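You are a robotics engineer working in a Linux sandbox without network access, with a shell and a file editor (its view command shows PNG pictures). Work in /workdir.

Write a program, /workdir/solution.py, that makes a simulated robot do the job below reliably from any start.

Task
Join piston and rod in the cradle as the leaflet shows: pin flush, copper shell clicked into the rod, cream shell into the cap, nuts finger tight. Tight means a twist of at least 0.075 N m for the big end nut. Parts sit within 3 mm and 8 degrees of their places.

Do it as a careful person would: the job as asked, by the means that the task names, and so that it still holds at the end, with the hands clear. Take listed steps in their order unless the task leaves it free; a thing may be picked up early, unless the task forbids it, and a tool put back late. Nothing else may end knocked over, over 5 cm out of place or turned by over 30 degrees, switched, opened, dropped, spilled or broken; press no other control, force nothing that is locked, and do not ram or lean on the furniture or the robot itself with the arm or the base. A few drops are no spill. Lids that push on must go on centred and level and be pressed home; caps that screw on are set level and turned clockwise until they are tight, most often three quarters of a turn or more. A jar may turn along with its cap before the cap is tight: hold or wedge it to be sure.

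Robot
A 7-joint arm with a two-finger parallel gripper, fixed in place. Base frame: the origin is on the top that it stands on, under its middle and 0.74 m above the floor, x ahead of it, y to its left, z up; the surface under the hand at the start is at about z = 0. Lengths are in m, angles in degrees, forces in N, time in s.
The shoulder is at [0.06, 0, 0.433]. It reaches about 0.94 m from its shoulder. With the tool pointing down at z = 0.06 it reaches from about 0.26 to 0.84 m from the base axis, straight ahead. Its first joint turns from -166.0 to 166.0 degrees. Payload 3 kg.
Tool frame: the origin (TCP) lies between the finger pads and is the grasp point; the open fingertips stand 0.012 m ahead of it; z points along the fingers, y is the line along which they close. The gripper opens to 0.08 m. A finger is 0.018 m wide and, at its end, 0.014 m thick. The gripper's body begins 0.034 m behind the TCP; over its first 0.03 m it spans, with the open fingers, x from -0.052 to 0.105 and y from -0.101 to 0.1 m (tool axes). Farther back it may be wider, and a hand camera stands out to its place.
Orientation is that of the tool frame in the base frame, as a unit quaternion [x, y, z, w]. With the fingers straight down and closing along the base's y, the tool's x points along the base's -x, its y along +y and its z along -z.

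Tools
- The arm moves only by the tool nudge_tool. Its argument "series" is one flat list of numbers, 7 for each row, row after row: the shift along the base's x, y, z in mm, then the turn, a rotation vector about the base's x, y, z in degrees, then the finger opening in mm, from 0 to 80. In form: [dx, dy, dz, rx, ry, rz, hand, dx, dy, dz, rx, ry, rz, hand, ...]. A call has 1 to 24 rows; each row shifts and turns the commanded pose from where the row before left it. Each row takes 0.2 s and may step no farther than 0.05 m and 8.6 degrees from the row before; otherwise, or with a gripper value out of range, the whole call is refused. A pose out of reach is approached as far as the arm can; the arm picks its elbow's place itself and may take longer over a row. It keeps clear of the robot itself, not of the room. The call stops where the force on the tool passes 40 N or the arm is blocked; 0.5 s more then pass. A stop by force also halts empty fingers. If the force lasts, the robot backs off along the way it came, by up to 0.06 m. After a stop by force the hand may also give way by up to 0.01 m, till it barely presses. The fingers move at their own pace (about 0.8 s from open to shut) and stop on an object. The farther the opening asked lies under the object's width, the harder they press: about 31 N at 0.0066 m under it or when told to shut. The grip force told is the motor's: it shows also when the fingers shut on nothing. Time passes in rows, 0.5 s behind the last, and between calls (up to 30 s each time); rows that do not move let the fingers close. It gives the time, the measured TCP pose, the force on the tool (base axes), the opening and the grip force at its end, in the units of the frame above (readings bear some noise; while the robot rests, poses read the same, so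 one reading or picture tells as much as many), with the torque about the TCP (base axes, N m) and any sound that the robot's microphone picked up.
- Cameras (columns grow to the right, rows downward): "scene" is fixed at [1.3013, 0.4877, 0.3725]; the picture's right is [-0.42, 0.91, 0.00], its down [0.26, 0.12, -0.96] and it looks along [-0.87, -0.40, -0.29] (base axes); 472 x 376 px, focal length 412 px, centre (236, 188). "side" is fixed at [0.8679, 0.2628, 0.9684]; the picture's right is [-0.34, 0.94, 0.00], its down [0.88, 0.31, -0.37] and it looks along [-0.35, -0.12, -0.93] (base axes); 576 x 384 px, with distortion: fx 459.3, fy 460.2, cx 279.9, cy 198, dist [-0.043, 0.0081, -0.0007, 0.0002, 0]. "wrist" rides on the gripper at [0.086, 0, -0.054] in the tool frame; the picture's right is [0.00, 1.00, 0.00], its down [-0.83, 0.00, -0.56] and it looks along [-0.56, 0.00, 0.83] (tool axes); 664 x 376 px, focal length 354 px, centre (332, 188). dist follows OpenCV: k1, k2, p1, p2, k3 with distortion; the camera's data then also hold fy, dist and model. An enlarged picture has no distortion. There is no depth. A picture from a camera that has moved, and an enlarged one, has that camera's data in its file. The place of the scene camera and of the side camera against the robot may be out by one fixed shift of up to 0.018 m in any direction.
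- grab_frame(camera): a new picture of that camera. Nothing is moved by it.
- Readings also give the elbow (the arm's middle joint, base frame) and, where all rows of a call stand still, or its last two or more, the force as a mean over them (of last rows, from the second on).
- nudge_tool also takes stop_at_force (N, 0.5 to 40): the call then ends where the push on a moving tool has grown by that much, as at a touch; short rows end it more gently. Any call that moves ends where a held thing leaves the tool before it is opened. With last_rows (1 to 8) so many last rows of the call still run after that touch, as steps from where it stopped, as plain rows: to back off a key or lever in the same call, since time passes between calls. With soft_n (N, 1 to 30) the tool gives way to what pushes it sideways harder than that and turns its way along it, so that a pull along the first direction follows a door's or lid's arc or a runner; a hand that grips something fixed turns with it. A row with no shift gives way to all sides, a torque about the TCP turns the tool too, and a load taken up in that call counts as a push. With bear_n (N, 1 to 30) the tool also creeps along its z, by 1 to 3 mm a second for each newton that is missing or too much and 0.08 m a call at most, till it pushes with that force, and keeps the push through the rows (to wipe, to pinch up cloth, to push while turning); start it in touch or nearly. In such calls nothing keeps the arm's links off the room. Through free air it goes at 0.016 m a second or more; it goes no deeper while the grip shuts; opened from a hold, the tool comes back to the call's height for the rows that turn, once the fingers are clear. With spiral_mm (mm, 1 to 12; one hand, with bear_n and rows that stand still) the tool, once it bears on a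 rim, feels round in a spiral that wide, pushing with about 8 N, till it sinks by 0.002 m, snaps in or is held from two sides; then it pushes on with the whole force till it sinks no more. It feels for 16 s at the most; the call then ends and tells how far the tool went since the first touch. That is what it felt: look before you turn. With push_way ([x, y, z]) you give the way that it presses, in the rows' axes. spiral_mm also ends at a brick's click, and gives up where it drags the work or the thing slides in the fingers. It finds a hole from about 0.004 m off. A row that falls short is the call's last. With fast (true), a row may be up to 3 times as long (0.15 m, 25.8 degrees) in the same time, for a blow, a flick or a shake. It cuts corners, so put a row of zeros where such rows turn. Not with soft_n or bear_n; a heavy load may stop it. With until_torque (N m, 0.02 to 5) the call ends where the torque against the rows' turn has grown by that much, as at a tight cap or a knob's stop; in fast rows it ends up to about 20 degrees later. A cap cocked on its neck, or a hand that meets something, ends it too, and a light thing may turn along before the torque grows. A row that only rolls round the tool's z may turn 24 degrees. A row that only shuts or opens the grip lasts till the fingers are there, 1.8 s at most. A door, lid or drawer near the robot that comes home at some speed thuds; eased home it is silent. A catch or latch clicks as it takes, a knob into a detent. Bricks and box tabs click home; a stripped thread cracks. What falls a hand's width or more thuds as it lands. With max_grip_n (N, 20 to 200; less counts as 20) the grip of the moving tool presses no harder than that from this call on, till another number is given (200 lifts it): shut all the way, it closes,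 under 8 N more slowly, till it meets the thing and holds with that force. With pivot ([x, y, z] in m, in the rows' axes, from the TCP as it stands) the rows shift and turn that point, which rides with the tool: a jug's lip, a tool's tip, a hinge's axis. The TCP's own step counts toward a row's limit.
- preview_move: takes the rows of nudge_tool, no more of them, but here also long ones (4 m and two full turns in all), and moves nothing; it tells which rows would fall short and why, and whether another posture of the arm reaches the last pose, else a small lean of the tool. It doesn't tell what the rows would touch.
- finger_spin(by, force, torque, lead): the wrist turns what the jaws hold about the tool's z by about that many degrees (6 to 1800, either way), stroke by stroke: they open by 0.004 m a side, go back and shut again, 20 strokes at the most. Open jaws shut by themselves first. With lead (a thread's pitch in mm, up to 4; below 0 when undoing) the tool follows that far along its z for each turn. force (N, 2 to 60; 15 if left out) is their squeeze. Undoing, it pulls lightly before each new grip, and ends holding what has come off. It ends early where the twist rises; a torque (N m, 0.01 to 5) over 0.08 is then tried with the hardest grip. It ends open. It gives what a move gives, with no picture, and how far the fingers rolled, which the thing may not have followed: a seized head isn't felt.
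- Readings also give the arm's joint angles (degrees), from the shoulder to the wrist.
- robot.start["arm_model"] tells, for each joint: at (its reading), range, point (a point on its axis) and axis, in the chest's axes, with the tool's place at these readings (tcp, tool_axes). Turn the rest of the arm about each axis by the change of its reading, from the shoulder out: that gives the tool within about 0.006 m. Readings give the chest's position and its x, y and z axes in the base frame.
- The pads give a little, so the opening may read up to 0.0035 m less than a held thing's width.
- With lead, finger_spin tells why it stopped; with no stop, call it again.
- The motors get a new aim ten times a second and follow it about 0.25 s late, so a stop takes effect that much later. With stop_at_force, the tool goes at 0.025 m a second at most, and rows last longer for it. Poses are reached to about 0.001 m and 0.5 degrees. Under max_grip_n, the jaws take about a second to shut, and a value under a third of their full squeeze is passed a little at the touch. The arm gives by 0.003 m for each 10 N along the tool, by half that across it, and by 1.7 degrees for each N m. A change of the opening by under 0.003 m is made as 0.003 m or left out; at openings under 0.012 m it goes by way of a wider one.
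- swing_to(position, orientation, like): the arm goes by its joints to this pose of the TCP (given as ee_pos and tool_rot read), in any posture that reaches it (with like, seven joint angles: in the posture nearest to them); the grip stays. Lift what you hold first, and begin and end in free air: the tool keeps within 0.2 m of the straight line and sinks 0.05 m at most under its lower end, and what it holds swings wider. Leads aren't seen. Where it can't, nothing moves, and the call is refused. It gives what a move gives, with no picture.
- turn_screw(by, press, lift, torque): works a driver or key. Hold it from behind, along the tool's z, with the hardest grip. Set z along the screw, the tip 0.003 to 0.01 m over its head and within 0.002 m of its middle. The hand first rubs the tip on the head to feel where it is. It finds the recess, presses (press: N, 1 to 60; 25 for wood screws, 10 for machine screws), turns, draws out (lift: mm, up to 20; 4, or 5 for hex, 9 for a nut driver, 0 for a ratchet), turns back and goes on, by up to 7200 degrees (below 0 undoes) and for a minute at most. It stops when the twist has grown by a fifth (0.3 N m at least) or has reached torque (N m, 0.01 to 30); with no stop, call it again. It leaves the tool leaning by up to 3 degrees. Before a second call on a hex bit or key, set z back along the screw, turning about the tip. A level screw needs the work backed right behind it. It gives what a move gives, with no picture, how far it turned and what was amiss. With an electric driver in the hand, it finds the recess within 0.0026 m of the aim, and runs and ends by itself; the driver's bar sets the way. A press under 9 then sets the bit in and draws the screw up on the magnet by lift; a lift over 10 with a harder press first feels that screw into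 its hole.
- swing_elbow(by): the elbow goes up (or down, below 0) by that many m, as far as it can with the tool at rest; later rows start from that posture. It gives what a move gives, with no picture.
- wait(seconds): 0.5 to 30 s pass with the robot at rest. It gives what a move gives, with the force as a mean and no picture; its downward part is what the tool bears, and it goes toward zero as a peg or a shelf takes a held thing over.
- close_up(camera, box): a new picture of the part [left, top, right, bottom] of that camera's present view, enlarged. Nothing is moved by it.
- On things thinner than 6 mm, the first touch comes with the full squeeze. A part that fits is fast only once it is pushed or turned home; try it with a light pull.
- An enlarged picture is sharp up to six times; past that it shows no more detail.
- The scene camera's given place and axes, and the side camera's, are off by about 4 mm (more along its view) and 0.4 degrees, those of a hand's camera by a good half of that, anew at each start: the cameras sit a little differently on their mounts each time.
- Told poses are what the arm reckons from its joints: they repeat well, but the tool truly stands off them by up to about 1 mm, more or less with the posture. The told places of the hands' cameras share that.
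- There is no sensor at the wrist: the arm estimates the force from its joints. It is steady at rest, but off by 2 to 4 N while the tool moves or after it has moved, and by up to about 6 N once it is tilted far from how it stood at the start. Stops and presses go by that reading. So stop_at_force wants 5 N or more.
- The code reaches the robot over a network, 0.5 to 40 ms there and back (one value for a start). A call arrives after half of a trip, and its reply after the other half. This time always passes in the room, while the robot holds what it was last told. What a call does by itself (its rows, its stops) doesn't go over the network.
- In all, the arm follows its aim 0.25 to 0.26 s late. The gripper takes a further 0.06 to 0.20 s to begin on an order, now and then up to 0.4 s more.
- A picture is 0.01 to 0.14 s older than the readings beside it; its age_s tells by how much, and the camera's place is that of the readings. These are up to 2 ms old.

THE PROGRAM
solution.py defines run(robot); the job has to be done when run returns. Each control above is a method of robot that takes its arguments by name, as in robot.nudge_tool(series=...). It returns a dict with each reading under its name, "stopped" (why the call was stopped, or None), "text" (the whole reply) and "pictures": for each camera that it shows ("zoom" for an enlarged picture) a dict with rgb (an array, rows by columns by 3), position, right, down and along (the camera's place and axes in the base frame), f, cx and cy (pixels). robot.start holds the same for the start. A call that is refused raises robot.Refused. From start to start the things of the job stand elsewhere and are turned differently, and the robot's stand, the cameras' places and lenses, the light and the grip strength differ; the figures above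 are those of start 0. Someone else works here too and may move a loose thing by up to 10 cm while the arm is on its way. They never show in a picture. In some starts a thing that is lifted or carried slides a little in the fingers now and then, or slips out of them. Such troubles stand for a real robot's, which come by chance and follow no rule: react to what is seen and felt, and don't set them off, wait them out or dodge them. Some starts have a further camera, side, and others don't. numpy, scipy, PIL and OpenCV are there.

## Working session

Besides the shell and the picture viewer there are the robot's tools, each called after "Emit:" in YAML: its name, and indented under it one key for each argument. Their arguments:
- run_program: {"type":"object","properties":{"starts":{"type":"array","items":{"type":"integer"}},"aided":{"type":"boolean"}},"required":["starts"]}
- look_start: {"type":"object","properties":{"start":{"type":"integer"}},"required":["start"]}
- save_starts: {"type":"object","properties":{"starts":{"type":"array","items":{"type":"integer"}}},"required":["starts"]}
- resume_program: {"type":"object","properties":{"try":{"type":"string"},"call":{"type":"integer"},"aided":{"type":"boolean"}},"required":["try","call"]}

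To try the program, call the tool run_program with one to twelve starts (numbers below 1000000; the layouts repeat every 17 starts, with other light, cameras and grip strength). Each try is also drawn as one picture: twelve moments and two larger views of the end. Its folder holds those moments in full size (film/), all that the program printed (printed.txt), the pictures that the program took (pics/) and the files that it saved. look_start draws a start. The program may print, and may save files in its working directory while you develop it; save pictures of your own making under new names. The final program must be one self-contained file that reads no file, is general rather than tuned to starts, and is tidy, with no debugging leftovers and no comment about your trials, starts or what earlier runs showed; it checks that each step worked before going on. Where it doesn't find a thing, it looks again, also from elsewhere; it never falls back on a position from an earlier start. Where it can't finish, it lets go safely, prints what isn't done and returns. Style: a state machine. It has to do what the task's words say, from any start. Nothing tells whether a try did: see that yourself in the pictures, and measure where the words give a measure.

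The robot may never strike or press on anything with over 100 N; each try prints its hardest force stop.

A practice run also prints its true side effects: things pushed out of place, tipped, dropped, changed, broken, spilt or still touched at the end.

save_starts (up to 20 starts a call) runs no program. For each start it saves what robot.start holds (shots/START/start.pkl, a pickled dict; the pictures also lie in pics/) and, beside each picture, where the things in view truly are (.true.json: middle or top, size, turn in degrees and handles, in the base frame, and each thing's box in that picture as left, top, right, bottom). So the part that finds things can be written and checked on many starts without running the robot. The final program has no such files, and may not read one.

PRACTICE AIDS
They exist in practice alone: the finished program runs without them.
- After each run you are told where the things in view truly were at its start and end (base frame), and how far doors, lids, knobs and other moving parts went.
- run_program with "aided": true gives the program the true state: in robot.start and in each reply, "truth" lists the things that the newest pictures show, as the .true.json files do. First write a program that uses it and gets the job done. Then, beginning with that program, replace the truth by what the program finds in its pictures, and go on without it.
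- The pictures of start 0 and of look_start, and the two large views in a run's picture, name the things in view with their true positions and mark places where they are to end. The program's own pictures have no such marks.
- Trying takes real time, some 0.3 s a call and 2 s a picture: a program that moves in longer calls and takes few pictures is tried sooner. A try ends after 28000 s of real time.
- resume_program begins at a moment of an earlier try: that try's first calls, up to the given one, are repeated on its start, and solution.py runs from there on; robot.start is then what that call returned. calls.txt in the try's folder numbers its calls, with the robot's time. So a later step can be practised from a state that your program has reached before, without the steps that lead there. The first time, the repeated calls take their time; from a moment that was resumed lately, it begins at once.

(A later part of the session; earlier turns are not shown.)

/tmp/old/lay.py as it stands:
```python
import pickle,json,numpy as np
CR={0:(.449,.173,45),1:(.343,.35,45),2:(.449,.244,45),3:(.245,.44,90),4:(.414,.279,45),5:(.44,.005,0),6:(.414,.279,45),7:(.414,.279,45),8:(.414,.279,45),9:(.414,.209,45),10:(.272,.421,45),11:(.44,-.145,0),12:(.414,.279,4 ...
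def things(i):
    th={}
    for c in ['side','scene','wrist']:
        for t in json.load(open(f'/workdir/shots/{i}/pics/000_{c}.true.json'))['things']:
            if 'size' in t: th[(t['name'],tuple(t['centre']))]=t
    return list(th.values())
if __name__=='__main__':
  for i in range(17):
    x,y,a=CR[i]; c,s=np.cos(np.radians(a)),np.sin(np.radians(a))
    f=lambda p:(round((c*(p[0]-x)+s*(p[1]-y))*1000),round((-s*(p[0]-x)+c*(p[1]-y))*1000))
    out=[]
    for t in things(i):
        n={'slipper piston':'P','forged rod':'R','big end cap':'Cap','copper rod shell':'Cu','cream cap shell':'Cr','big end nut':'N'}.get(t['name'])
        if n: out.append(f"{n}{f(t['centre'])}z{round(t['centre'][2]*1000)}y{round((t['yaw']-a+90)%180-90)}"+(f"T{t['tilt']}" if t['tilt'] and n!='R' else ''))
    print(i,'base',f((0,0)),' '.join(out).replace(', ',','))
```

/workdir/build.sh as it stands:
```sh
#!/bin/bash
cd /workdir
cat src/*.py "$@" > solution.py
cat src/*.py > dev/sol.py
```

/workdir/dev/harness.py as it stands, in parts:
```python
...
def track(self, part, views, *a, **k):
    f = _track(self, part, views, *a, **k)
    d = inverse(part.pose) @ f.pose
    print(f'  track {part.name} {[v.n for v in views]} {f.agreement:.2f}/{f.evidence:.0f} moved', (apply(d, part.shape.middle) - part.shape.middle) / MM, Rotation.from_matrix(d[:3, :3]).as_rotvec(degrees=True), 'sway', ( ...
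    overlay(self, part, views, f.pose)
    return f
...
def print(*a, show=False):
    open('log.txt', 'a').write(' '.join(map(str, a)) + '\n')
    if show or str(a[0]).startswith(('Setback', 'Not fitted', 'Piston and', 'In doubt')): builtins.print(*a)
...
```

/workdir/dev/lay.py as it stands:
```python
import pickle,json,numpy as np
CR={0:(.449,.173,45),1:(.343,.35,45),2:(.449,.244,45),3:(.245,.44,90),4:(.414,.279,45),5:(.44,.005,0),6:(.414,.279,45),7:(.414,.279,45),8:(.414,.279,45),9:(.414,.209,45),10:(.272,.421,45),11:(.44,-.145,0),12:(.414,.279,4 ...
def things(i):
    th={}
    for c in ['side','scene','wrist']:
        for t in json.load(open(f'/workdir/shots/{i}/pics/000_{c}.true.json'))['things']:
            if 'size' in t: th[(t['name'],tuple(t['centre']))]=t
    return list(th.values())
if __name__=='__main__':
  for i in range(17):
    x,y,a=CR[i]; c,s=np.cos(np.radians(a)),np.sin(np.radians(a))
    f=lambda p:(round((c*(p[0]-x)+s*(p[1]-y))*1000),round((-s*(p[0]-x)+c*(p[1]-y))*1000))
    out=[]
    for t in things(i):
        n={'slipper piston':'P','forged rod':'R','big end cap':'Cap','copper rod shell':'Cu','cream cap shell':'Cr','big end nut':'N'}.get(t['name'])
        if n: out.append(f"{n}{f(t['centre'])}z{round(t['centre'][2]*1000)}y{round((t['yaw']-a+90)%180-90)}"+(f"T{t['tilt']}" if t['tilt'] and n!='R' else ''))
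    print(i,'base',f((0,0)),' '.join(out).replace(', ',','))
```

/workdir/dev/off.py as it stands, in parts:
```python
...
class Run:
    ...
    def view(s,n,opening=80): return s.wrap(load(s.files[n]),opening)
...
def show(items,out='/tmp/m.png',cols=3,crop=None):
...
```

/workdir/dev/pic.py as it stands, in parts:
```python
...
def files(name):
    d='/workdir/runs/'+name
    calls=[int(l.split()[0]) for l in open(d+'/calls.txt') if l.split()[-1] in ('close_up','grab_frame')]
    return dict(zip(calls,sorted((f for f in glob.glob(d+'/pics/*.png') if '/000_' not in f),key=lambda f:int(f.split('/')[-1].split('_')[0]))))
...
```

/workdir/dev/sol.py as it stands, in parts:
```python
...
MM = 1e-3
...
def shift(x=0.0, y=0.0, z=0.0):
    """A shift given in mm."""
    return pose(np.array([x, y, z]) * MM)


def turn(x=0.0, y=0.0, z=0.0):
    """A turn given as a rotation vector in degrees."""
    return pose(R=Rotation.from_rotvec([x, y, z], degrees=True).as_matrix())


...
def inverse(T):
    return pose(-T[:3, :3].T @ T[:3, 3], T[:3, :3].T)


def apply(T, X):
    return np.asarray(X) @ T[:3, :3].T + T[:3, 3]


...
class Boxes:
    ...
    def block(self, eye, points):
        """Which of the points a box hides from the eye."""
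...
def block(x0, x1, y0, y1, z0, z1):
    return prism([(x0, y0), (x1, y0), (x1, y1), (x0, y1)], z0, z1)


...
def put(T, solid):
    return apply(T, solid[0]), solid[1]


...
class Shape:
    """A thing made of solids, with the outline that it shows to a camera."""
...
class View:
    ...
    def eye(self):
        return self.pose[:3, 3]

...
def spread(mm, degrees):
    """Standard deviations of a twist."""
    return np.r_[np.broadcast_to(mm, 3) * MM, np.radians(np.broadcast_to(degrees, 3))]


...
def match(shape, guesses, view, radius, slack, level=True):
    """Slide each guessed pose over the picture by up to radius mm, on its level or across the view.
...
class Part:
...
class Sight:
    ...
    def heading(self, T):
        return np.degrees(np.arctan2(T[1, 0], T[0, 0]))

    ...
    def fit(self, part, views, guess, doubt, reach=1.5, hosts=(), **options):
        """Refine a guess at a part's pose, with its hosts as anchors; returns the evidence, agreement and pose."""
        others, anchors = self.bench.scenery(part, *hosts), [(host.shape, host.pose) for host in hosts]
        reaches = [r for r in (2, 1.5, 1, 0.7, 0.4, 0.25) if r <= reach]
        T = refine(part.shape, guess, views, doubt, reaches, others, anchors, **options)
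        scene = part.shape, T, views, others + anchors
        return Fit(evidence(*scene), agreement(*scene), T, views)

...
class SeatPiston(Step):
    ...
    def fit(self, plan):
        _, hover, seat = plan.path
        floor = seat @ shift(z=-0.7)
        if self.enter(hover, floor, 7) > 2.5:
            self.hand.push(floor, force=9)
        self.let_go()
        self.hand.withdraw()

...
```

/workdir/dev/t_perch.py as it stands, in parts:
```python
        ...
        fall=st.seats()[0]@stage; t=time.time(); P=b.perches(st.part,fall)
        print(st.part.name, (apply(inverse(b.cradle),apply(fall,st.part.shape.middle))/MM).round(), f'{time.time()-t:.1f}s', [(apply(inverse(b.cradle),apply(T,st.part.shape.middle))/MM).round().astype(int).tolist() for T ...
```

```bash
cd /workdir/dev && cat off.py && sed -n 1,140p ../src/d_arm.py
```

```text
"""offline access to a run's pictures: R=Run('023_start9'); R.view(55), R.mosaic(26), R.bench"""
import glob, json, pickle, sys, time
sys.path.insert(0,'/workdir/dev')
from sol import *
from PIL import Image
from t7 import load, draw
np.set_printoptions(precision=2, suppress=True, linewidth=200)
class Run:
    def __init__(s, name, state=None):
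        s.d='/workdir/runs/'+name
        s.calls=[int(l.split()[0]) for l in open(s.d+'/calls.txt') if l.split()[-1] in ('close_up','grab_frame')]
        s.files=dict(zip(s.calls,sorted((f for f in glob.glob(s.d+'/pics/*.png') if '/000_' not in f),key=lambda f:int(f.split('/')[-1].split('_')[0]))))
        fs=sorted(glob.glob(s.d+'/state_*.pkl'),key=lambda f:int(f.split('_')[-1][:-4]))
        s.st=pickle.load(open(s.d+f'/state_{state}.pkl' if state else fs[-1],'rb'))
        s.bench=Bench(); s.bench.fixture.pose=s.bench.board=s.st['cradle']
        for p,(T,f) in zip(s.bench.parts,s.st['parts']): p.pose,p.fitted=T,f
        for p,x in zip(s.bench.parts,s.st.get('solids',[])):
            if x: p.shape=Shape(x)
        s.sight=Sight(None,s.bench)
    def wrap(s,p,opening=80):
        v=View(p,s.st['corr']); v.rgb=np.uint8(np.clip(p['rgb'],0,255)); v.hand=fingers(opening).grown(0.4).at(inverse(MOUNT@s.st['corr'])); return v
    def view(s,n,opening=80): return s.wrap(load(s.files[n]),opening)
    def mosaics(s): 
        out=[];skip=0
        for n in s.calls:
            if n>skip and all(n+k in s.files for k in range(4)): out.append(n+3); skip=n+3
        return out
    def mosaic(s,n):
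        t=[load(s.files[k]) for k in range(n-3,n+1)]
        halves=[stitch(*[x['rgb'].swapaxes(0,1) for x in t[k:k+2]]).swapaxes(0,1) for k in (0,2)]
        return s.wrap({**t[0],'rgb':stitch(*halves)})
def show(items,out='/tmp/m.png',cols=3,crop=None):
    ims=[]
    for v,things in items:
        rgb=v.rgb; v.rgb=np.uint8(np.clip(255*(np.clip(rgb,0,255)/255)**0.7,0,255)); im=draw(v,things); v.rgb=rgb
        if im.shape[1]>700:
            x,y=np.clip(v.project(apply(things[0][1],things[0][0].middle)).astype(int),[166,94],v.size-[166,94])
            im=cv2.resize(im[y-94:y+94,x-166:x+166],None,fx=2,fy=2,interpolation=cv2.INTER_NEAREST)
        ims.append(im)
    while len(ims)%cols: ims.append(ims[0]*0)
    Image.fromarray(np.vstack([np.hstack(ims[k:k+cols]) for k in range(0,len(ims),cols)])).save(out)


# --------------------------------------------------------------------------------------- arm

class Setback(Exception):
    """A step did not work out and has to be looked at again."""


class Unreachable(Setback):
    """The arm has no clear way to a pose."""


class Lost(Setback):
    """A part is not where it was thought to be."""

    def __init__(self, part, how):
        super().__init__(f'the {part.name} {how}')
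        self.part = part


class Kinematics:
    """The arm's geometry, for choosing postures before it moves."""
    READY = np.radians([0, 10, 0, 125, 0, 55, -45])
    SWEEP = np.array([1, 1, 1, 1, 0.7, 0.7, 0.3])       # how much room each joint's turn takes

    def __init__(self, start):
        model, chest = start['arm_model'], np.array(start['chest position'])
        self.rest, self.limits = np.radians(model['at']), np.radians(model['range'])
        self.points, self.axes = np.array(model['point']) + chest, unit(np.array(model['axis']))
        self.tool = pose(np.array(model['tcp']) + chest,
                         Rotation.from_matrix(np.transpose(model['tool_axes'])).as_matrix())
        self.limits = self.limits + np.radians([3, -3])
        self.limits[1, 0] = np.radians(-60)
        self.limits[2] = np.radians([-75, 75])
        self.limits[3, 0] = np.radians(38)
        elbow, wrist = self.points[3], self.points[5]
        along = unit(wrist - elbow)
        across = unit(self.axes[5] - along * (along @ self.axes[5]))
        forearm = pose(wrist, np.c_[np.cross(across, along), across, along])
        self.forearm = Boxes([[-55, 55, -60, 125, -200, 50], [-65, 65, -65, 65, -400, -200]]).at(forearm)

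    def chain(self, q):
        """The motion of each link away from the rest posture, for an array of postures."""
        links, T = [], np.eye(4)
        for angles, axis, point in zip((q - self.rest).T, self.axes, self.points):
            K = np.cross(np.eye(3), axis)
            joint = np.tile(np.eye(4), (len(q), 1, 1))
            joint[:, :3, :3] += np.sin(angles)[:, None, None] * K + (1 - np.cos(angles))[:, None, None] * K @ K
            joint[:, :3, 3] = point - joint[:, :3, :3] @ point
            T = T @ joint
            links.append(T)
        return np.stack(links, 1)

    def tools(self, q):
        return self.chain(np.asarray(q))[:, -1] @ self.tool

    def strain(self, q):
        """How awkward postures are: near a limit, with the elbow aside or the wrist straight."""
        room = np.degrees(np.minimum(q - self.limits[:, 0], self.limits[:, 1] - q))
        return (2 * np.exp(-room / [10, 10, 10, 5, 10, 10, 12]).sum(1) + 0.5 * q[:, 2] ** 2 + 0.05 * q[:, 4] ** 2
                + np.exp(-(q[:, 5] + np.radians(10)).clip(0) / 0.3))

    def solve(self, targets, q, ease=0.15):
        """Postures that reach the targets, starting from q, and which of them do."""
        targets, q = np.reshape(targets, (-1, 4, 4)), np.array(q, float).reshape(-1, 7)
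        for round_ in range(45):
            links = self.chain(q)
            tool = links[:, -1] @ self.tool
            spin = Rotation.from_matrix(targets[:, :3, :3] @ tool[:, :3, :3].transpose(0, 2, 1)).as_rotvec()
            error = np.c_[targets[:, :3, 3] - tool[:, :3, 3], 0.3 * spin]
            axes = (links[..., :3, :3] @ self.axes[..., None])[..., 0]
            points = (links[..., :3, :3] @ self.points[..., None])[..., 0] + links[..., :3, 3]
            J = np.concatenate([np.cross(axes, tool[:, None, :3, 3] - points), 0.3 * axes], 2)
            relief = np.zeros_like(q)
            if round_ < 35:
                base = self.strain(q)
                relief = ease * np.transpose([(base - self.strain(q + 1e-3 * e)) / 1e-3 for e in np.eye(7)])
                relief = relief.clip(-0.2, 0.2)
            rest = error - (relief[:, None] @ J)[:, 0]
            step = relief + (J @ np.linalg.solve(J.transpose(0, 2, 1) @ J + 3e-4 * np.eye(6), rest[..., None]))[..., 0]
            q = np.clip(q + step / np.maximum(np.abs(step).max(1, keepdims=True) / 0.4, 1), *self.limits.T)
        return q, np.linalg.norm(error, axis=1) < 1 * MM

    def postures(self, targets, obstacles):
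        """The least awkward clear posture for each target, and its strain (infinite if there is none)."""
        targets = np.reshape(targets, (-1, 4, 4))
        wrists = np.radians([(0, -150), (0, 30), (90, -120), (-90, -120), (90, 0), (-90, 60)])
        seeds = np.tile(self.READY, (len(targets), len(wrists), 1))
        seeds[..., 0] = np.arctan2(targets[:, 1, 3], targets[:, 0, 3] - self.points[0, 0])[:, None]
        seeds[..., [4, 6]] = wrists
        q, reached = self.solve(np.repeat(targets, len(wrists), 0), seeds)
        reached[reached] = self.clear(q[reached], obstacles, 10)
        strain = np.where(reached, self.strain(q), np.inf).reshape(len(targets), -1)
        best = np.arange(len(targets)), strain.argmin(1)
        return q.reshape(seeds.shape)[best], strain[best]

    def ways_out(self, q):
        """A posture, and others that draw its tool back, lift it or take it farther from the shoulder."""
        tool = self.tools([q])[0]
        outward = unit((tool[:3, 3] - self.points[0]) * [1, 1, 0])
        targets = [moved(tool @ shift(z=-back), (up * EZ + out * outward) * MM)
                   for back, up, out in product((0, 50), (0, 50, 100, 160, 230, 320), (0, 45, 90, 160, -80))][1:]
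        postures, reached = self.solve(targets, [q] * len(targets), ease=0.03)
        raised = [q - np.radians([0, shoulder, 0, elbow, 0, 0, 0])
                  for shoulder, elbow in product((10, 25, 45), (0, 15, 35))]
        return np.vstack([q, postures[reached], np.clip(raised, *self.limits.T)])

    def effort(self, ways, peril):
        """What it costs to go through each series of postures, with a load's peril at the places that it passes."""
        effort = np.linalg.norm(np.diff(ways, axis=1) * self.SWEEP, axis=2).sum(1)
        if peril and len(ways):
            q = np.linspace(ways[:, :-1], ways[:, 1:], 4)
            places = np.array([self.tools(some.reshape(-1, 7))[:, :3, 3] for some in q]).reshape(*q.shape[:3], 3)
            stretches = np.linalg.norm(np.diff(places, axis=0), axis=3)
            effort += 12 * (stretches * peril((places[1:] + places[:-1]) / 2)).sum((0, 2))
        return effort

    def clear(self, q, obstacles, margin=0):
        """Whether the forearm keeps off the obstacles and the hand off the forearm."""
        if not len(q):
            return np.zeros(0, bool)
        links = self.chain(q)
        hand = np.linalg.inv(links[:, 4]) @ links[:, 6] @ self.tool
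        return (self.forearm.gap(links[:, 4], obstacles) > margin) & (HAND.gap(hand, self.forearm) > margin)


class Arm:
    """The robot's moves and pictures, in poses."""

    def __init__(self, robot):
        self.robot = robot
        self.kinematics = Kinematics(robot.start)
        self.lens = robot.start['pictures']['wrist']
        self.correction = np.eye(4)
        self.grip = 80.0
        self.heard = set()      # the sounds since this was last cleared
        self.read(robot.start)
        self.aim = self.pose

    def read(self, reply):
```

```bash
cd /workdir && sed -n 140,320p src/d_arm.py; cat src/g_hand.py
```

```text
    def read(self, reply):
        self.reply = reply
        self.pose = pose(reply['ee_pos'], Rotation.from_quat(reply['tool_rot']).as_matrix())
        self.q = np.radians(reply['joint angles'])
        self.opening = reply['opening'] / MM
        self.force = np.array(reply['force'])
        self.heard.update(*(re.findall(r'\w+', line) for line in re.findall(r'heard:(.*)', reply['text'])))
        return reply

    def call(self, name, **arguments):
        try:
            return self.read(getattr(self.robot, name)(**arguments))
        except self.robot.Refused as refusal:
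            raise Unreachable(f'{name} was refused: {refusal}')

    def go(self, *targets, step=20, slack=6, **options):
        """Move straight through the targets, by step mm a row; returns whether nothing stopped the arm."""
        rows, corners = [], [self.aim, *targets]
        for last, target in zip(corners, targets):
            way = (target[:3, 3] - last[:3, 3]) / MM
            spin = Rotation.from_matrix(target[:3, :3] @ last[:3, :3].T).as_rotvec(degrees=True)
            count = int(max(np.linalg.norm(way) / step, np.linalg.norm(spin) / 6)) + 1
            rows += [[*way / count, *spin / count, self.grip]] * count
        for first in range(0, len(rows), 24):
            self.call('nudge_tool', series=np.ravel(rows[first:first + 24]).tolist(), **options)
            if self.reply['stopped']:
                break
        arrived = not self.reply['stopped'] and apart(self.pose, targets[-1])[0] < slack
        self.aim = targets[-1] if arrived else self.pose
        if len(targets) == 1 and 'line' in (self.reply['stopped'] or ''):
            along = unit(way + 1e-9)
            self.aim = moved(corners[0], along * (along @ (self.pose - corners[0])[:3, 3]))
        return arrived

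    def glide(self, *targets, **options):
        """Move straight through what should be free air."""
        arrived = self.go(*targets, **options)
        if not self.reply['stopped'] and apart(self.pose, targets[-1])[0] > 0.9:
            self.aim = self.pose
            arrived = self.go(targets[-1], **options)
        if not arrived:
            raise Setback(f'the arm was held up: {self.reply["stopped"]}')

    def press(self, target, force):
        """Touch what lies on the way to a target and push it straight down, until it snaps or bears the force."""
        unloaded = self.force
        self.go(target, step=2, stop_at_force=5)
        for _ in range(16):
            load = self.force - unloaded
            if 'snap' in self.heard or load[2] > force:
                break
            if not self.go(moved(self.aim, np.r_[0.15 * load[:2], -2] * MM), slack=30):
                break

    def set_grip(self, opening, **options):
        self.grip = float(np.clip(opening, 0, 80))
        self.call('nudge_tool', series=[0, 0, 0, 0, 0, 0, self.grip], **options)

    def swing(self, target, q):
        self.call('swing_to', position=target[:3, 3].tolist(), like=np.degrees(q).tolist(),
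                  orientation=Rotation.from_matrix(target[:3, :3]).as_quat().tolist())
        arrived = not self.reply['stopped'] and apart(self.pose, target)[0] < 6
        self.aim = target if arrived else self.pose
        if not arrived:
            raise Setback(f'the arm was held up: {self.reply["stopped"]}')

    def ease(self, target, q):
        """Swing in short stages: that keeps the arm close to its way, and too slow to throw a part that slips."""
        for between in np.linspace(self.q, q, int(apart(self.pose, target)[0] / 30) + 2)[1:-1]:
            with suppress(Unreachable):
                self.swing(self.kinematics.tools([between])[0], between)
        self.swing(target, q)

    def route(self, goal, obstacles, load, peril, rise):
        """A clear way to a goal posture: out, across at least rise m higher, and in again.

        Returns the postures along it, and the room (mm) that it leaves.
        """
        arm = self.kinematics
        body = HAND + WRIST + fingers(self.opening) + load
        ends = arm.tools([self.q, goal])
        end_gaps = body.gaps(ends, obstacles)
        slopes = np.where(end_gaps < -5, 0.6, 0.1)
        exits, entries = arm.ways_out(self.q), arm.ways_out(goal)
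        stops = np.vstack([exits, entries])

        @cache
        def clear(first, second, margin):
            way = np.linspace(stops[first], stops[second], int(np.abs(stops[first] - stops[second]).max() / 0.04) + 2)
            tools = arm.tools(way)
            travelled = np.linalg.norm(tools[:, None, :3, 3] - ends[:, :3, 3], axis=2) / MM
            needed = np.minimum(end_gaps - 1 + slopes * travelled[..., None], margin).min(1)
            between = way[travelled.min(1) > 15]
            return (body.gaps(tools, obstacles) > needed).all() and arm.clear(between, obstacles).all()

        def leg(first, second):
            return np.linspace(first, second, int(np.ceil(np.abs((second - first) * arm.SWEEP).max() / 0.8)) + 1)[1:]

        heights = arm.tools(stops)[:, 2, 3]
        ways = [(0, out, back, len(exits)) for out in range(len(exits)) for back in range(len(exits), len(stops))
                if min(heights[[out, back]] - ends[:, 2, 3]) > rise]
        order = np.argsort(arm.effort(stops[np.array(ways, int).reshape(-1, 4)], peril), kind='stable')
        for margin in (25, 12, 4):
            begun = (ways[k] for k in order if clear(*ways[k][:2], margin) and clear(*ways[k][2:], margin))
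            for way in islice(begun, 300):
                if clear(*way[1:3], margin):
                    return [q for a, b in zip(way, way[1:]) for q in leg(stops[a], stops[b])][:-1], margin
        raise Unreachable('there is no clear way for the arm')

    def travel(self, target, goal, obstacles, load=Boxes(), peril=None):
        """Take the tool and its load to a pose and posture without touching anything, if need be by a higher way."""
        for rise in (-1, 0.09, 0.2):
            with suppress(Unreachable):
                postures, margin = self.route(goal, obstacles, load, peril, rise)
                move = self.ease if peril or margin < 20 else self.swing
                for q in postures:
                    move(self.kinematics.tools([q])[0], q)
                return move(target, goal)
        raise Unreachable('the arm finds no way to its goal')

    def travel_to_best(self, targets, costs, obstacles):
        """Go to the cheapest of some poses that the arm can reach."""
        targets = np.array(targets)
        room = (HAND + WRIST + fingers(self.opening)).gap(targets, obstacles)
        costs = np.where(room > 12, costs + 3 * np.exp(-room / 15), np.inf)
        short = np.argsort(costs)[:min(np.isfinite(costs).sum(), 200)]
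        if len(short):
            q, strain = self.kinematics.postures(targets[short], obstacles)
            total = costs[short] + strain + 0.25 * np.abs((q - self.q) * [1, 1, 1, 1, 1, 1, 0.5]).sum(1)
            for k in np.argsort(total)[:min(np.isfinite(total).sum(), 5)]:
                with suppress(Unreachable):
                    return self.travel(targets[short[k]], q[k], obstacles)
        raise Unreachable('the arm cannot get to a place to look from')

    @property
    def mount(self):
        return MOUNT @ self.correction

    def drift(self, view):
        """How far the tool's told place lies from where a fitted view puts it."""
        return (self.pose - view.pose @ inverse(self.mount))[:3, 3]

    def enlarged(self, box):
        return self.robot.close_up(camera='wrist', box=[int(edge) for edge in box])['pictures']['zoom']

    def view(self, picture):
        view = View(picture, self.correction)
        view.tool = self.pose
        view.hand = fingers(self.opening).grown(0.4).at(inverse(self.mount))
        return view

    def picture(self, middle=None, radius=0.0):
        """A view of the hand camera, enlarged on a sphere if one is given."""
        lens, size = self.lens, np.array(self.lens['rgb'].shape[1::-1])
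        if middle is not None:
            local = apply(inverse(self.pose @ self.mount), middle)
            half = size / 2 * max(2 * lens['f'] * radius / max(local[2], 0.02) / size[1], 1 / 6)
            if half[0] < 0.45 * size[0]:
                centre = [lens['cx'], lens['cy']] + lens['f'] * local[:2] / max(local[2], 0.02)
                centre = np.clip(centre, half, size - half)
                return self.view(self.enlarged(np.round(np.r_[centre - half, centre + half])))
        return self.view(self.robot.grab_frame(camera='wrist')['pictures']['wrist'])

    def mosaic(self):
        """The camera's whole view, put together from its four enlarged quarters."""
        height, width = np.array(self.lens['rgb'].shape[:2]) // 2
        tiles = [[self.enlarged([x, y, x + width, y + height]) for x in (0, width)] for y in (0, height)]
        halves = [stitch(*[np.swapaxes(tile['rgb'], 0, 1) for tile in row]).swapaxes(0, 1) for row in tiles]
        return self.view({**tiles[0][0], 'rgb': stitch(*halves)})

    def camera_at(self, target, distance, heading, dip):
        """The tool's pose that points the camera at a target, along a heading and downward by dip degrees."""
        camera = pose(target) @ turn(z=heading) @ turn(y=90 + dip) @ turn(z=90) @ shift(z=-distance)
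        return camera @ inverse(self.mount)


# ---------------------------------------------------------------------------------- handling

@dataclass
class Plan:
    cost: float
    grasp: Grasp
    pick_posture: np.ndarray
    path: list                  # poses of the part, from free air to where it is let go
    place_posture: np.ndarray
    tools: list                 # the tool's poses where it takes the part and where it lets go
    outcome: np.ndarray = None  # where a part that is only laid down will come to rest


def cheapest(picks):
    return min((cost for cost, _ in picks.values()), default=np.inf)


class Hand:
    """Picks parts up, carries them and lets them go."""
    STANDOFF = shift(z=-42)
    MAKESHIFTS = ([(10, 0, 0, 0)], [(0, 0, 16, 0), (0, 0, 0, 5)], [(0, 0, 32, 0)],
                  [(0, 0, a, 5) for a in (16, -16, 32, -32)])       # the pads' skew, and their shift aside in mm

    def __init__(self, arm, bench, sight):
        self.arm, self.bench, self.sight = arm, bench, sight
        self.part = None
        self.plan = None
        self.hold = None        # the held part's pose in the tool's frame
        self.origin = None      # where the held part was taken from
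        self.regrets = []       # poses of the tool in plans that failed

    def room(self, tools, opening, touched, without=()):
        """The room (mm) that the hand has at each pose; the fingers may meet the touched parts."""
        bench, tools = self.bench, np.reshape(tools, (-1, 4, 4))
        room = (HAND + WRIST).gap(tools, bench.obstacles(*without)) - 2
        free = room > 0
        tips, things = fingers(opening), bench.things(*touched, *without) + CHOCKS.at(bench.board)
        grazing = np.interp(tips.gap(tools[free], bench.supports()), [-1, -0.1, 0], [0, 3, 30])
        room[free] = np.min([room[free], 2 * tips.gap(tools[free], things) - 2, grazing], 0)
        return room

    def costs(self, paths, openings, touched, without=()):
        """What it costs to take the tool along each path, and the posture at each path's beginning."""
        if not len(paths):
            return np.zeros(0), np.zeros((0, 7))
        paths, openings = np.array(paths), np.array(openings)
        room, costs, postures = np.full(len(paths), 30.0), np.full(len(paths), np.inf), np.zeros((len(paths), 7))
        for stage, opening in product(range(paths.shape[1])[::-1], set(openings)):
            live = (room > 0) & (openings == opening)
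            room[live] = np.minimum(room[live], self.room(paths[live, stage], opening, touched, without))
        live = room > 0
        if live.any():
            arm, obstacles = self.arm.kinematics, self.bench.obstacles(*without)
            q, strain = arm.postures(paths[live, -1], obstacles)
            for stage in range(paths.shape[1] - 1)[::-1]:
                q, reached = arm.solve(paths[live, stage], q, ease=0.02)
                strain = np.where(reached, np.maximum(strain, arm.strain(q)), np.inf)
            costs[live], postures[live] = strain + 3 * np.exp(-room[live] / 4), q
        for T in self.regrets:
            unlike = (paths[:, -1, :3] - T[:3]) / [0.4, 0.4, 0.4, 0.02]
            costs += 3 * np.exp(-(unlike ** 2).sum((1, 2)))
        return costs, postures

    def picks(self, part, grasps):
        """The grasps by which a part can be taken from where it lies, each with its cost and posture."""
        stages = np.array([self.STANDOFF, shift(z=-20), shift()])
        paths = [part.pose @ grasp.taking @ stages for grasp in grasps]
        costs, postures = self.costs(paths, [grasp.opening for grasp in grasps], [part])
        return {grasp: (cost + grasp.cost, q) for grasp, cost, q in zip(grasps, costs, postures) if np.isfinite(cost)}

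    def any_picks(self, part):
        """All picks of a part; where it is hard to get at, those with the pads askew or to one side as well."""
        grasps = part.grasps + part.other_grasps
        picks = self.picks(part, grasps)
        for more, makeshifts in enumerate(self.MAKESHIFTS, 1):
            if cheapest(picks) > 2.5 + more:
                odd = [Grasp(grasp.tool @ shift(x=side * aside), grasp.width, grasp.cost + more, side * np.array(skew))
                       for grasp, (*skew, aside), side in product(grasps, makeshifts, (1, -1)) if grasp.width < 65]
                picks.update(self.picks(part, odd))
        return picks

    def plans(self, part, picks, options, hosts=(), batch=150):
        """Those of the options (grasp, path of the part, cost) that the arm can carry out, the cheap ones first."""
        options = sorted(((cost + picks[grasp][0], grasp, path) for grasp, path, cost in options if grasp in picks),
                         key=lambda option: option[0])
        for first in range(0, len(options), batch):
            some = options[first:first + batch]
            tools = np.array([np.array(path) @ grasp.tool for _, grasp, path in some])
            tools = np.insert(tools, -1, tools[:, -1] @ self.STANDOFF, 1)       # the hand also has to get away
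            costs, postures = self.costs(tools, [grasp.opening for _, grasp, _ in some], hosts, [part])
            plans = [Plan(cost + more + 0.05 * np.abs(picks[grasp][1] - q).sum(), grasp, picks[grasp][1], path, q,
                          [part.pose @ grasp.taking, path[-1] @ grasp.tool])
                     for (cost, grasp, path), more, q in zip(some, costs, postures) if np.isfinite(more)]
            yield from sorted(plans, key=lambda plan: plan.cost)

    def pick(self, part, plan):
        """Take a part by the plan's grasp, after a last look that it is still there, and lift it."""
        arm, grasp = self.arm, plan.grasp
        arm.travel(part.pose @ grasp.taking @ self.STANDOFF, plan.pick_posture, self.bench.obstacles())
        arm.set_grip(grasp.opening)
        view = arm.picture(part.middle, part.shape.radius + 0.01)
        seen = self.sight.track(part, [view], [part.pose], 3, spread(0.7, 0.7), reach=1, sway=0)
        if seen.agreement < 0.45:
            raise Lost(part, 'has been moved')
        self.origin = moved(part.pose, apply(seen.pose, part.shape.middle) - part.middle + arm.drift(view))
        tool = self.origin @ grasp.taking
        arm.glide(tool @ shift(z=-28))
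        if not arm.go(tool, step=2.5, stop_at_force=7) and apart(arm.pose, tool)[0] > 3.5:
            arm.glide(tool @ self.STANDOFF)
            raise Setback(f'the fingers met something on their way to the {part.name}')
        arm.set_grip(0)
        if not -5 < arm.opening - grasp.width < 2.5:
            arm.set_grip(grasp.opening)
            self.withdraw()
            raise Setback(f'the fingers did not get the {part.name}')
        self.part, self.plan, self.hold = part, plan, inverse(arm.pose) @ tool @ inverse(grasp.tool)
        self.hold[1, 3] = inverse(grasp.tool)[1, 3]
        self.feel()
        self.lift()

    def lift(self):
        """Raise the held part straight up until it is free, and then draw it a little back as well."""
        part, away = self.part, (18 * EZ - 12 * self.arm.pose[:3, 2]) * MM
        ways = [[moved(part.pose, rise * MM * EZ + share * away) for share in (0, 0.5, 1)] for rise in (12, 24, 36, 48)]
        gaps = [part.shape.boxes.gap(way, self.bench.things(part)).min() for way in ways]
        self.move(*ways[np.argmax(np.greater(gaps, 2))][::2])

    def feel(self):
        """Make sure that the fingers still hold the part, and keep track of where it is."""
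        part = self.part
        part.pose = self.arm.pose @ self.hold
        if self.arm.opening < self.plan.grasp.width - 5:
            self.part = None
            raise Lost(part, 'has slipped out of the fingers')

    def move(self, *path, **options):
        """Take the held part straight through free air."""
        try:
            self.arm.glide(*[T @ inverse(self.hold) for T in path], **options)
        finally:
            self.feel()

    def push(self, *path, force=6):
        """Take the held part along a path on which it may meet something; returns the mm left to its end."""
        self.arm.go(*[T @ inverse(self.hold) for T in path], step=2.5, stop_at_force=force)
        self.feel()
        return apart(self.part.pose, path[-1])[0]

    def carry(self, place, posture):
        """Take the held part to a place in free air."""
        bench, load = self.bench, self.part.shape.boxes.at(self.hold)
        try:
            self.arm.travel(place @ inverse(self.hold), posture, bench.obstacles(self.part), load, bench.peril)
        finally:
            self.feel()

    def aim(self, hosts=(), ahead=0.0):
        """Measure how the part sits in the fingers, in one picture with the things that it is to meet."""
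        arm, part = self.arm, self.part
        self.feel()
        view = arm.picture(part.middle, part.shape.radius + 0.008 + ahead)
        grip, ray = inverse(self.hold), unit(part.middle - view.eye) * MM
        strays = [moved(arm.pose @ turn(y=a) @ self.hold, ray * k) for a in range(-21, 22, 3) for k in range(-6, 7, 3)]
        doubt = spread([1.5, 0.4, 1.5], [0.5, 3, 0.5])
        seen = self.sight.track(part, [view], strays, 10, doubt, hosts=hosts, about=grip)
        if seen.agreement < 0.4:
            raise Setback(f'the {part.name} has shifted in the fingers')
        self.hold = inverse(arm.pose) @ seen.pose
        self.feel()

    def cramped(self, place, hosts=()):
        """Whether the hand would hit something with the held part in a place."""
        return self.room(place @ inverse(self.hold), self.plan.grasp.opening, hosts, [self.part])[0] <= -3

    def landing(self, place, tool):
        """A place for the held part or, if it sits too crooked for that, where it comes with the tool as planned."""
        if not self.cramped(place):
            return place
        return max(tool @ self.hold, self.bench.rested(self.part.shape, tool @ self.hold), key=lambda T: T[2, 3])

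    def set_down(self, place):
        """Lower the held part onto the bench and let it go."""
        self.push(moved(place, -EZ * 0.3 * MM), force=5)
        self.release(10)
        self.withdraw()

    def put_back(self):
        """Lay the held part down where it came from or, if there is no way there, right under the hand."""
        place = self.landing(self.origin, self.plan.tools[0])
        try:
            self.carry(moved(place, EZ * 0.03), self.plan.pick_posture)
        except Unreachable:
            place = self.bench.rested(self.part.shape, self.part.pose)
        self.set_down(place)

    def back_off(self):
        """Draw the empty hand back and up from among the things, feeling its way."""
        arm, back = self.arm, self.arm.pose @ shift(z=-25)
        if arm.pose[2, 3] < 0.3:
            arm.set_grip(arm.opening + 6)
            arm.go(back, step=5, stop_at_force=8)
            arm.go(moved(arm.aim, EZ * 0.06), step=5, stop_at_force=8)

    def release(self, gap):
        self.arm.set_grip(self.plan.grasp.width + gap)
        self.part = None

    def withdraw(self, distance=40):
        self.arm.glide(self.arm.aim @ shift(z=-distance))

    def reach(self, paths, costs, opening, touched):
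        """Bring the empty fingers to the beginning of the cheapest of some paths of the tool; returns that path."""
        more, postures = self.costs(paths, [opening] * len(paths), touched)
        best = np.argmin(more + costs + 0.1 * np.abs(postures - self.arm.q).sum(1))
        if not np.isfinite(more[best]):
            raise Setback(f'the fingers cannot get at the {touched[0].name}')
        self.arm.travel(paths[best][0], postures[best], self.bench.obstacles())
        self.arm.set_grip(opening)
        return paths[best]
```

```bash
cd /workdir/dev && ../build.sh && cat > t_sheet.py <<'EOF'
from off import *
import lay, os
SHEET = Shape([put(turn(x=54), block(-210, 210, 0, 327, -1, 0))])
TRUE={1:(82,296,11),2:(-58,324,-7),5:(-93,313,-7),7:(69,313,7),8:(-11,320,5),10:(-56,306,-12),11:(6,272,-5)}
items=[]
for d in sorted(glob.glob('/workdir/runs/0[45][0-9]_*/log.txt')):
    name=d.split('/')[-2]; L=int(name.split('start')[1])%17
    if name[:3] not in sys.argv[1:]: continue
    st=min(int(s.split('_')[-1][:-4]) for s in glob.glob(os.path.dirname(d)+'/state_*.pkl'))
    R=Run(name,st); B=R.bench
    whole=[n for n in R.calls if n<st and 'wrist' in R.files[n]]
    hs=[(n,round(R.view(n).eye[2],2)) for n in whole]
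    n=[n for n,h in hs if h>0.4][-1]
    v=R.view(n); t=time.time()
    g=[B.board@shift(x,y)@turn(z=a) for x,y,a in product(range(-120,121,20),range(160,251,15),range(-15,16,2))]
    part=Part('leaflet',SHEET,[],[],[],[])
    fits=[R.sight.fit(part,[v],T,spread([5,5,.01],[.01,.01,2]),2,sway=0) for T in match(SHEET,g,v,12,2)[:6]]
    f=max(fits,key=lambda f:f.evidence); T=inverse(B.board)@f.pose
    print(name,L,hs,f'{f.agreement:.2f}/{f.evidence:.0f}',(apply(T,[0,.0965,0])/MM)[:2].round(),round(R.sight.heading(T),1),TRUE.get(L),f'{time.time()-t:.1f}s',flush=True)
    items.append((v,[(SHEET,f.pose)]))
show(items[:6],cols=2)
EOF
python t_sheet.py 050 049
```

```text
049_start1 1 [(3, np.float64(0.5)), (13, np.float64(0.21)), (15, np.float64(0.21)), (19, np.float64(0.27))] 0.93/126 [ 95. 299.] 11.0 (82, 296, 11) 0.5s
049_start10 10 [(3, np.float64(0.5)), (13, np.float64(0.21)), (15, np.float64(0.21))] 0.79/124 [-51. 306.] -11.9 (-56, 306, -12) 0.5s
049_start3 3 [(3, np.float64(0.5)), (13, np.float64(0.21)), (15, np.float64(0.21)), (17, np.float64(0.25))] 1.00/45 [-10. 333.] 5.1 None 0.4s
049_start4 4 [(3, np.float64(0.5)), (13, np.float64(0.21)), (15, np.float64(0.21)), (19, np.float64(0.27))] 0.82/32 [ -0. 258.] 1.3 None 0.3s
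049_start5 5 [(3, np.float64(0.5)), (13, np.float64(0.21)), (15, np.float64(0.21)), (19, np.float64(0.27))] 0.83/79 [-88. 315.] -6.8 (-93, 313, -7) 0.3s
049_start6 6 [(3, np.float64(0.5)), (13, np.float64(0.21)), (15, np.float64(0.21)), (19, np.float64(0.27))] 0.72/28 [ 87. 267.] -2.8 None 0.3s
049_start8 8 [(4, np.float64(0.5)), (14, np.float64(0.21)), (16, np.float64(0.21))] 0.62/78 [-13. 317.] 4.6 (-11, 320, 5) 0.6s
049_start9 9 [(3, np.float64(0.5)), (13, np.float64(0.21)), (19, np.float64(0.27))] 0.98/38 [ 99. 303.] -14.8 None 0.3s
050_start1 1 [(3, np.float64(0.5)), (13, np.float64(0.21))] 0.93/127 [ 95. 300.] 11.0 (82, 296, 11) 0.4s
050_start12 12 [(3, np.float64(0.5)), (13, np.float64(0.21))] 0.48/12 [ 96. 239.] 2.6 None 0.3s
050_start13 13 [(3, np.float64(0.5)), (13, np.float64(0.21)), (15, np.float64(0.21))] 0.00/0 [-109.  262.] -15.0 None 0.3s
050_start16 16 [(3, np.float64(0.5)), (13, np.float64(0.21)), (15, np.float64(0.21)), (19, np.float64(0.27))] 0.85/100 [ 70. 329.] 5.7 None 0.4s
050_start4 4 [(3, np.float64(0.5)), (13, np.float64(0.21)), (15, np.float64(0.21))] 0.77/30 [ 17. 258.] 1.3 None 0.3s
050_start6 6 [(3, np.float64(0.5)), (13, np.float64(0.21)), (15, np.float64(0.21))] 0.67/25 [ 23. 264.] -3.0 None 0.4s
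050_start8 8 [(3, np.float64(0.5)), (13, np.float64(0.21)), (15, np.float64(0.21))] 0.64/82 [ -5. 318.] 4.6 (-11, 320, 5) 0.5s
050_start9 9 [(3, np.float64(0.5)), (13, np.float64(0.21)), (19, np.float64(0.27))] 0.97/38 [105. 301.] -14.7 None 0.3s
```

View /tmp/m.png

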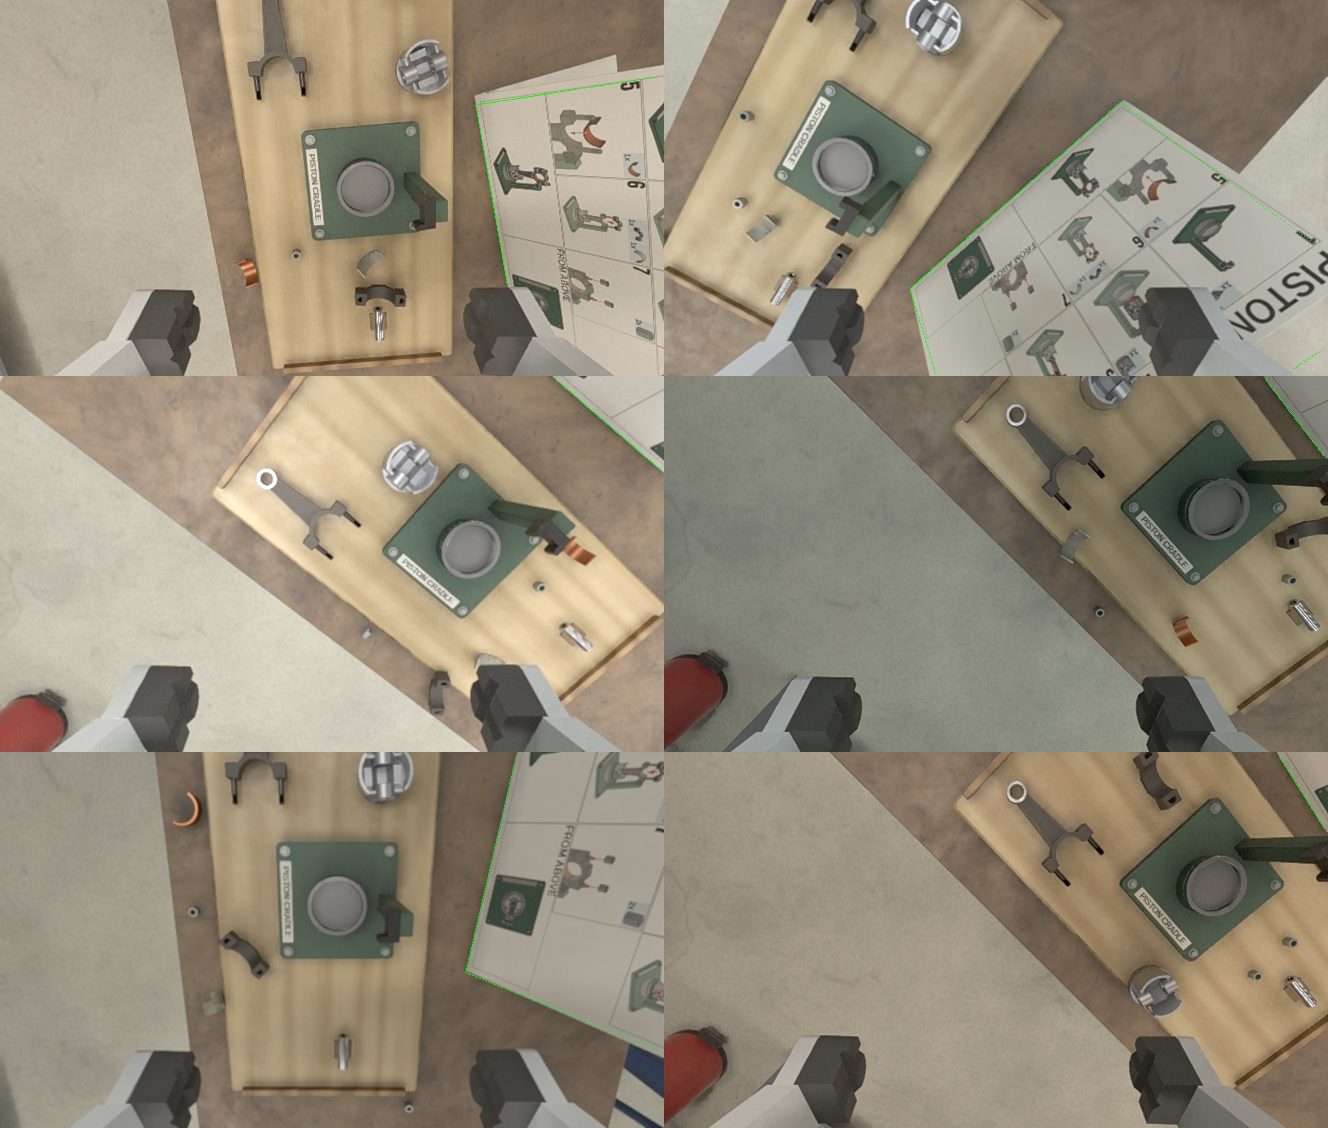

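```bash
cd /workdir/dev && cp -r ../src src_050 && cat r_drop.py && sed -n 1,130p fake.py && cat ed.py
```

```text
# practice: let parts go on purpose over the cradle and recover
MAX_SETBACKS = 30
class Dropper(Dev):
    PATIENCE = 14
    def fetch(self):
        task = self.task; key = ('drops', task.part.name)
        if isinstance(task, LayDown) or self.rounds[key] >= DROPS.get(task.part.name, 0): return super().fetch()
        self.rounds[key] += 1
        self.hand.pick(task.part, self.plan); self.hand.carry(self.plan.path[0], self.plan.place_posture)
        rng = np.random.default_rng([int(self.bench.board[1, 3] * 1e4) % 1000, self.arm.robot.n])
        aside = np.r_[rng.uniform(-12, 12, 2), 0] * MM
        if task.part.name == 'cap' and self.rounds[key] == 1: aside = self.bench.cradle[:3, :3] @ [0, -0.085, 0.02]
        self.hand.move(moved(self.plan.path[0], aside))
        self.arm.set_grip(80); self.hand.part = None
        raise Lost(task.part, 'was let go for practice')
    def trace_fall(self):
        part = self.fall[0]; r = super().trace_fall()
        if part.pose is not None: print('perched', part.name, self.arm.robot.n, (apply(inverse(self.bench.cradle), part.middle) / MM).round(), part.pose[2, :3], show=True)
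        return r
DROPS = {'piston': 1, 'rod': 1, 'cap': 2, 'copper shell': 1, 'cream shell': 1, 'second nut': 1}
def run(robot):
    try: begin(robot, Dropper).run()
    except Exception: print(traceback.format_exc(), show=True)
"""kinematics-only stand-in. usage: fake.py 3 4:7 ... (layout:seed moves a part / drops one)"""
import sys, pickle, time, traceback; sys.path.insert(0,'/workdir/dev')
import sol
from sol import *
import lay
np.set_printoptions(precision=2, suppress=True, linewidth=200)
class Refused(Exception): pass
class Fake:
    Refused=Refused
    def __init__(s,i):
        s.start=pickle.load(open(f'/workdir/shots/{i}/start.pkl','rb')); s.kin=Kinematics(s.start); s.q=np.radians(s.start['joint angles'])
        s.kin.limits=np.radians(s.start['arm_model']['range'])
        s.aim=s.kin.tools([s.q])[0]; s.open=80; s.width=0; s.swings=0; s.spun=0
    def reply(s,stopped=None,text=''):
        T=s.kin.tools([s.q])[0]
        return {'ee_pos':T[:3,3],'tool_rot':Rotation.from_matrix(T[:3,:3]).as_quat(),'joint angles':np.degrees(s.q),'opening':max(s.open,s.width)*MM,'force':[0,0,0],'text':text,'stopped':stopped}
    def nudge_tool(s,series,**o):
        for r in np.reshape(series,(-1,7)):
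            s.aim=pose(s.aim[:3,3]+r[:3]*MM,(turn(*r[3:6])@s.aim)[:3,:3]); s.open=r[6]
            if r[6]>s.width: s.width=0
        q,ok=s.kin.solve(s.aim,s.q,ease=0.0); s.q=q[0]
        return s.reply(None if ok[0] else 'out of reach', 'heard: snap' if o.get('stop_at_force')==5 else '')
    def swing_to(s,position,orientation,like):
        s.aim=pose(position,Rotation.from_quat(orientation).as_matrix()); s.q=s.kin.solve(s.aim,np.radians(like),ease=0)[0][0]; s.swings+=1
        return s.reply()
    def finger_spin(s,by,**o):
        s.width=0; s.open=21; return s.reply('the twist at the wrist rose to the torque asked for')
class Pic:
    def __init__(s,arm): s.pose=s.nominal=arm.pose@arm.mount; s.eye=s.pose[:3,3]; s.tool=arm.pose
Arm.picture=lambda s,*a:Pic(s)
Arm.mosaic=lambda s:Pic(s)
Sight.track=lambda s,part,v,strays,*a,**k:Fit(200,.9,strays[0] if part.engaged and 'nut' in part.name else part.pose)
def measure(s,part):
    v=[s.look_at(part)]; v.append(s.look_at(part,v)); return v
Sight.measure=measure
Sight.follow_cradle=lambda s:None
InsertPin.convinced=lambda s,seen:True
_pick=Hand.pick
def pick(s,part,plan):
    g=s.arm.set_grip
    def sg(o,**k):
        if o==0: s.arm.robot.width=plan.grasp.width
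        g(o,**k)
    s.arm.set_grip=sg
    try: _pick(s,part,plan)
    finally: del s.arm.set_grip
Hand.pick=pick
def from_truth(job, things):
    b = job.bench; nuts = list(b.nuts)
    names = {'slipper piston': b.piston, 'forged rod': b.rod, 'big end cap': b.cap, 'copper rod shell': b.copper, 'cream cap shell': b.cream, 'bright piston pin': b.pin}
    h = job.sight.heading(b.cradle)
    for t in things:
        p = (nuts.pop() if nuts else None) if t['name'] == 'big end nut' else names.get(t['name'])
        if not p: continue
        R = turn(z=t['yaw']) @ p.rests[0]
        if p is b.rod: R = turn(z=h + (t['yaw'] - h - 83 + 90) % 180 - 90) @ ON_FACE
        if p is b.pin: R = turn(z=h)
        p.pose = pose(t['centre']) @ R @ pose(-p.shape.middle)
    if b.pin.pose is None: b.pin.pose=b.cradle@shift(230,10,20)
def real_layout(job,i):
    """poses as measured in a real run of this layout, if there is one"""
    try: st=pickle.load(open(f'/workdir/dev/layout{i}.pkl','rb'))
    except FileNotFoundError: return False
    job.bench.fixture.pose=st[0]
    for p,T in zip(job.bench.parts,st[1]): p.pose=T
    return True
def displace(job,part,rng,drop):
    b=job.bench; old=part.pose
    for _ in range(500):
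        d=rng.uniform(-1,1,2)*(0.25 if drop else 0.1)
        if np.linalg.norm(d)>(0.25 if drop else 0.1): continue
        R=old[:3,:3]
        if drop: R=(turn(z=rng.uniform(0,360))@part.rests[rng.integers(len(part.rests))])[:3,:3]
        mid=apply(old,part.shape.middle)+[*d,0]
        T=b.rested(part.shape,pose(mid,R)@pose(-part.shape.middle))
        g=b.ground(apply(T,part.shape.hull)); c=apply(inverse(b.cradle),mid)/MM
        if np.ptp(g)<1e-6 and part.shape.boxes.gap(T,b.things(part))[0]>2 and -215<c[1]<140 and abs(c[0])<420 and np.hypot(mid[0]-.06,mid[1])<0.8 and np.hypot(mid[0],mid[1])>0.28:
            part.pose=T; return f"{'drop' if drop else 'move'} {part.name} {c.round()} up{T[2,:3].round(1)}"
    return 'none'
LOG=[]
class Dev(Job):
    def choose(s):
        if s.event and s.undone() and s.undone()[0].part is s.event[0]:
            LOG.append(displace(s,*s.event)); s.event=None
        s.t=time.time(); return super().choose()
    def fetch(s):
        p=s.plan; LOG.append(f"{type(s.task).__name__[:3]}:{s.task.part.name[:3]} c{p.cost:.1f}"+(' skew' if np.any(p.grasp.skew) else '')+(f" {time.time()-s.t:.0f}s" if time.time()-s.t>6 else ''))
        if s.stop and s.stop(s): raise StopIteration
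        return super().fetch()
    def drag_out(s):
        p=s.task.part; a=p.middle; t=time.time(); r=super().drag_out(); LOG.append(f"Drag:{p.name[:3]} {(s.bench.cradle[:3,:3].T@(p.middle-a)/MM)[:2].round()} {time.time()-t:.0f}s")
        if p.shape.boxes.gap(p.pose,s.bench.things(p))[0]>3: p.pose=s.bench.rested(p.shape,p.pose)
        return r
    def recover(s):
        if s.rounds['setbacks']>=4: return s.leave
        return super().recover()
    stop=None
sol.print=lambda *a: LOG.append('\n  !! '+a[0]) if str(a[0]).startswith(('Setback','Not fitted')) else None
def make(arg):
    i,_,seed=arg.partition(':'); i=int(i)
    job=Dev(Fake(i)); b=job.bench; job.event=None
    if not real_layout(job,i):
        x,y,a=lay.CR[i]; b.fixture.pose=pose([x,y,0])@turn(z=a); from_truth(job,lay.things(i))
    job.oriented=True; job.orient=job.choose; b.board=b.cradle
    if seed:
        rng=np.random.default_rng([i,int(seed)]); job.event=(b.parts[int(seed)%8],rng,int(seed)>=100)
    return job
def why(job, tools, opening, touched, without=()):
    b = job.bench
    obs = dict(table=TABLE.at(b.cradle), board=BOARD.at(b.cradle), stand=STAND, **{n: B.at(b.cradle) for n, B in dict(rails=RAILS, chocks=CHOCKS, fixture=FIXTURE, bolts=BOLTS, leaflet=LEAFLET).items()}, **{p.name: p.shape.boxes.at(p.pose) for p in b.known(*without)})
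    for T in tools:
        out = [(bn, n, round(float(g), 1)) for bn, body in dict(hand=HAND, wrist=WRIST, fingers=fingers(opening)).items() for n, B in obs.items()
               if (g := body.gap(T, B)[0]) < 2.5 and not (bn == 'fingers' and (n in [p.name for p in touched] or n in ('table', 'board') and g > -1.5))]
        q,c=job.arm.kinematics.postures(T, b.obstacles(*without))
        print('   ', out, np.degrees(q[0]).round(), c)
def from_state(path, layout=0):
    st=pickle.load(open('/workdir/runs/'+path,'rb')); robot=Fake(layout); robot.start=st['start']; robot.kin=Kinematics(robot.start); robot.kin.limits=np.radians(robot.start['arm_model']['range'])
    job=Dev(robot); job.event=None; job.bench.fixture.pose=job.bench.board=st['cradle']; job.oriented=True; job.orient=job.choose
    for part,(T,f),s in zip(job.bench.parts,st['parts'],st['solids']):
        part.pose,part.fitted=T,f
        if s: part.shape=Shape(s)
    return job
if __name__=='__main__':
    for arg in sys.argv[1:]:
        LOG.clear(); t=time.time(); job=make(arg)
        try: job.run()
        except Exception: LOG.append(traceback.format_exc())
        print(arg,'OK' if not job.undone() else 'FAIL',f'{time.time()-t:.0f}s swings {job.arm.robot.swings} |',' | '.join(LOG),flush=True)
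def sub(path, old, new, n=1):
    s=open(path).read()
    assert s.count(old)>=1, (path, old)
    open(path,'w').write(s.replace(old,new,n))
def between(path, a, b, new):
    s=open(path).read()
    i=s.index(a); j=s.index(b,i+1) if b else len(s)
    open(path,'w').write(s[:i]+new+s[j:])
```

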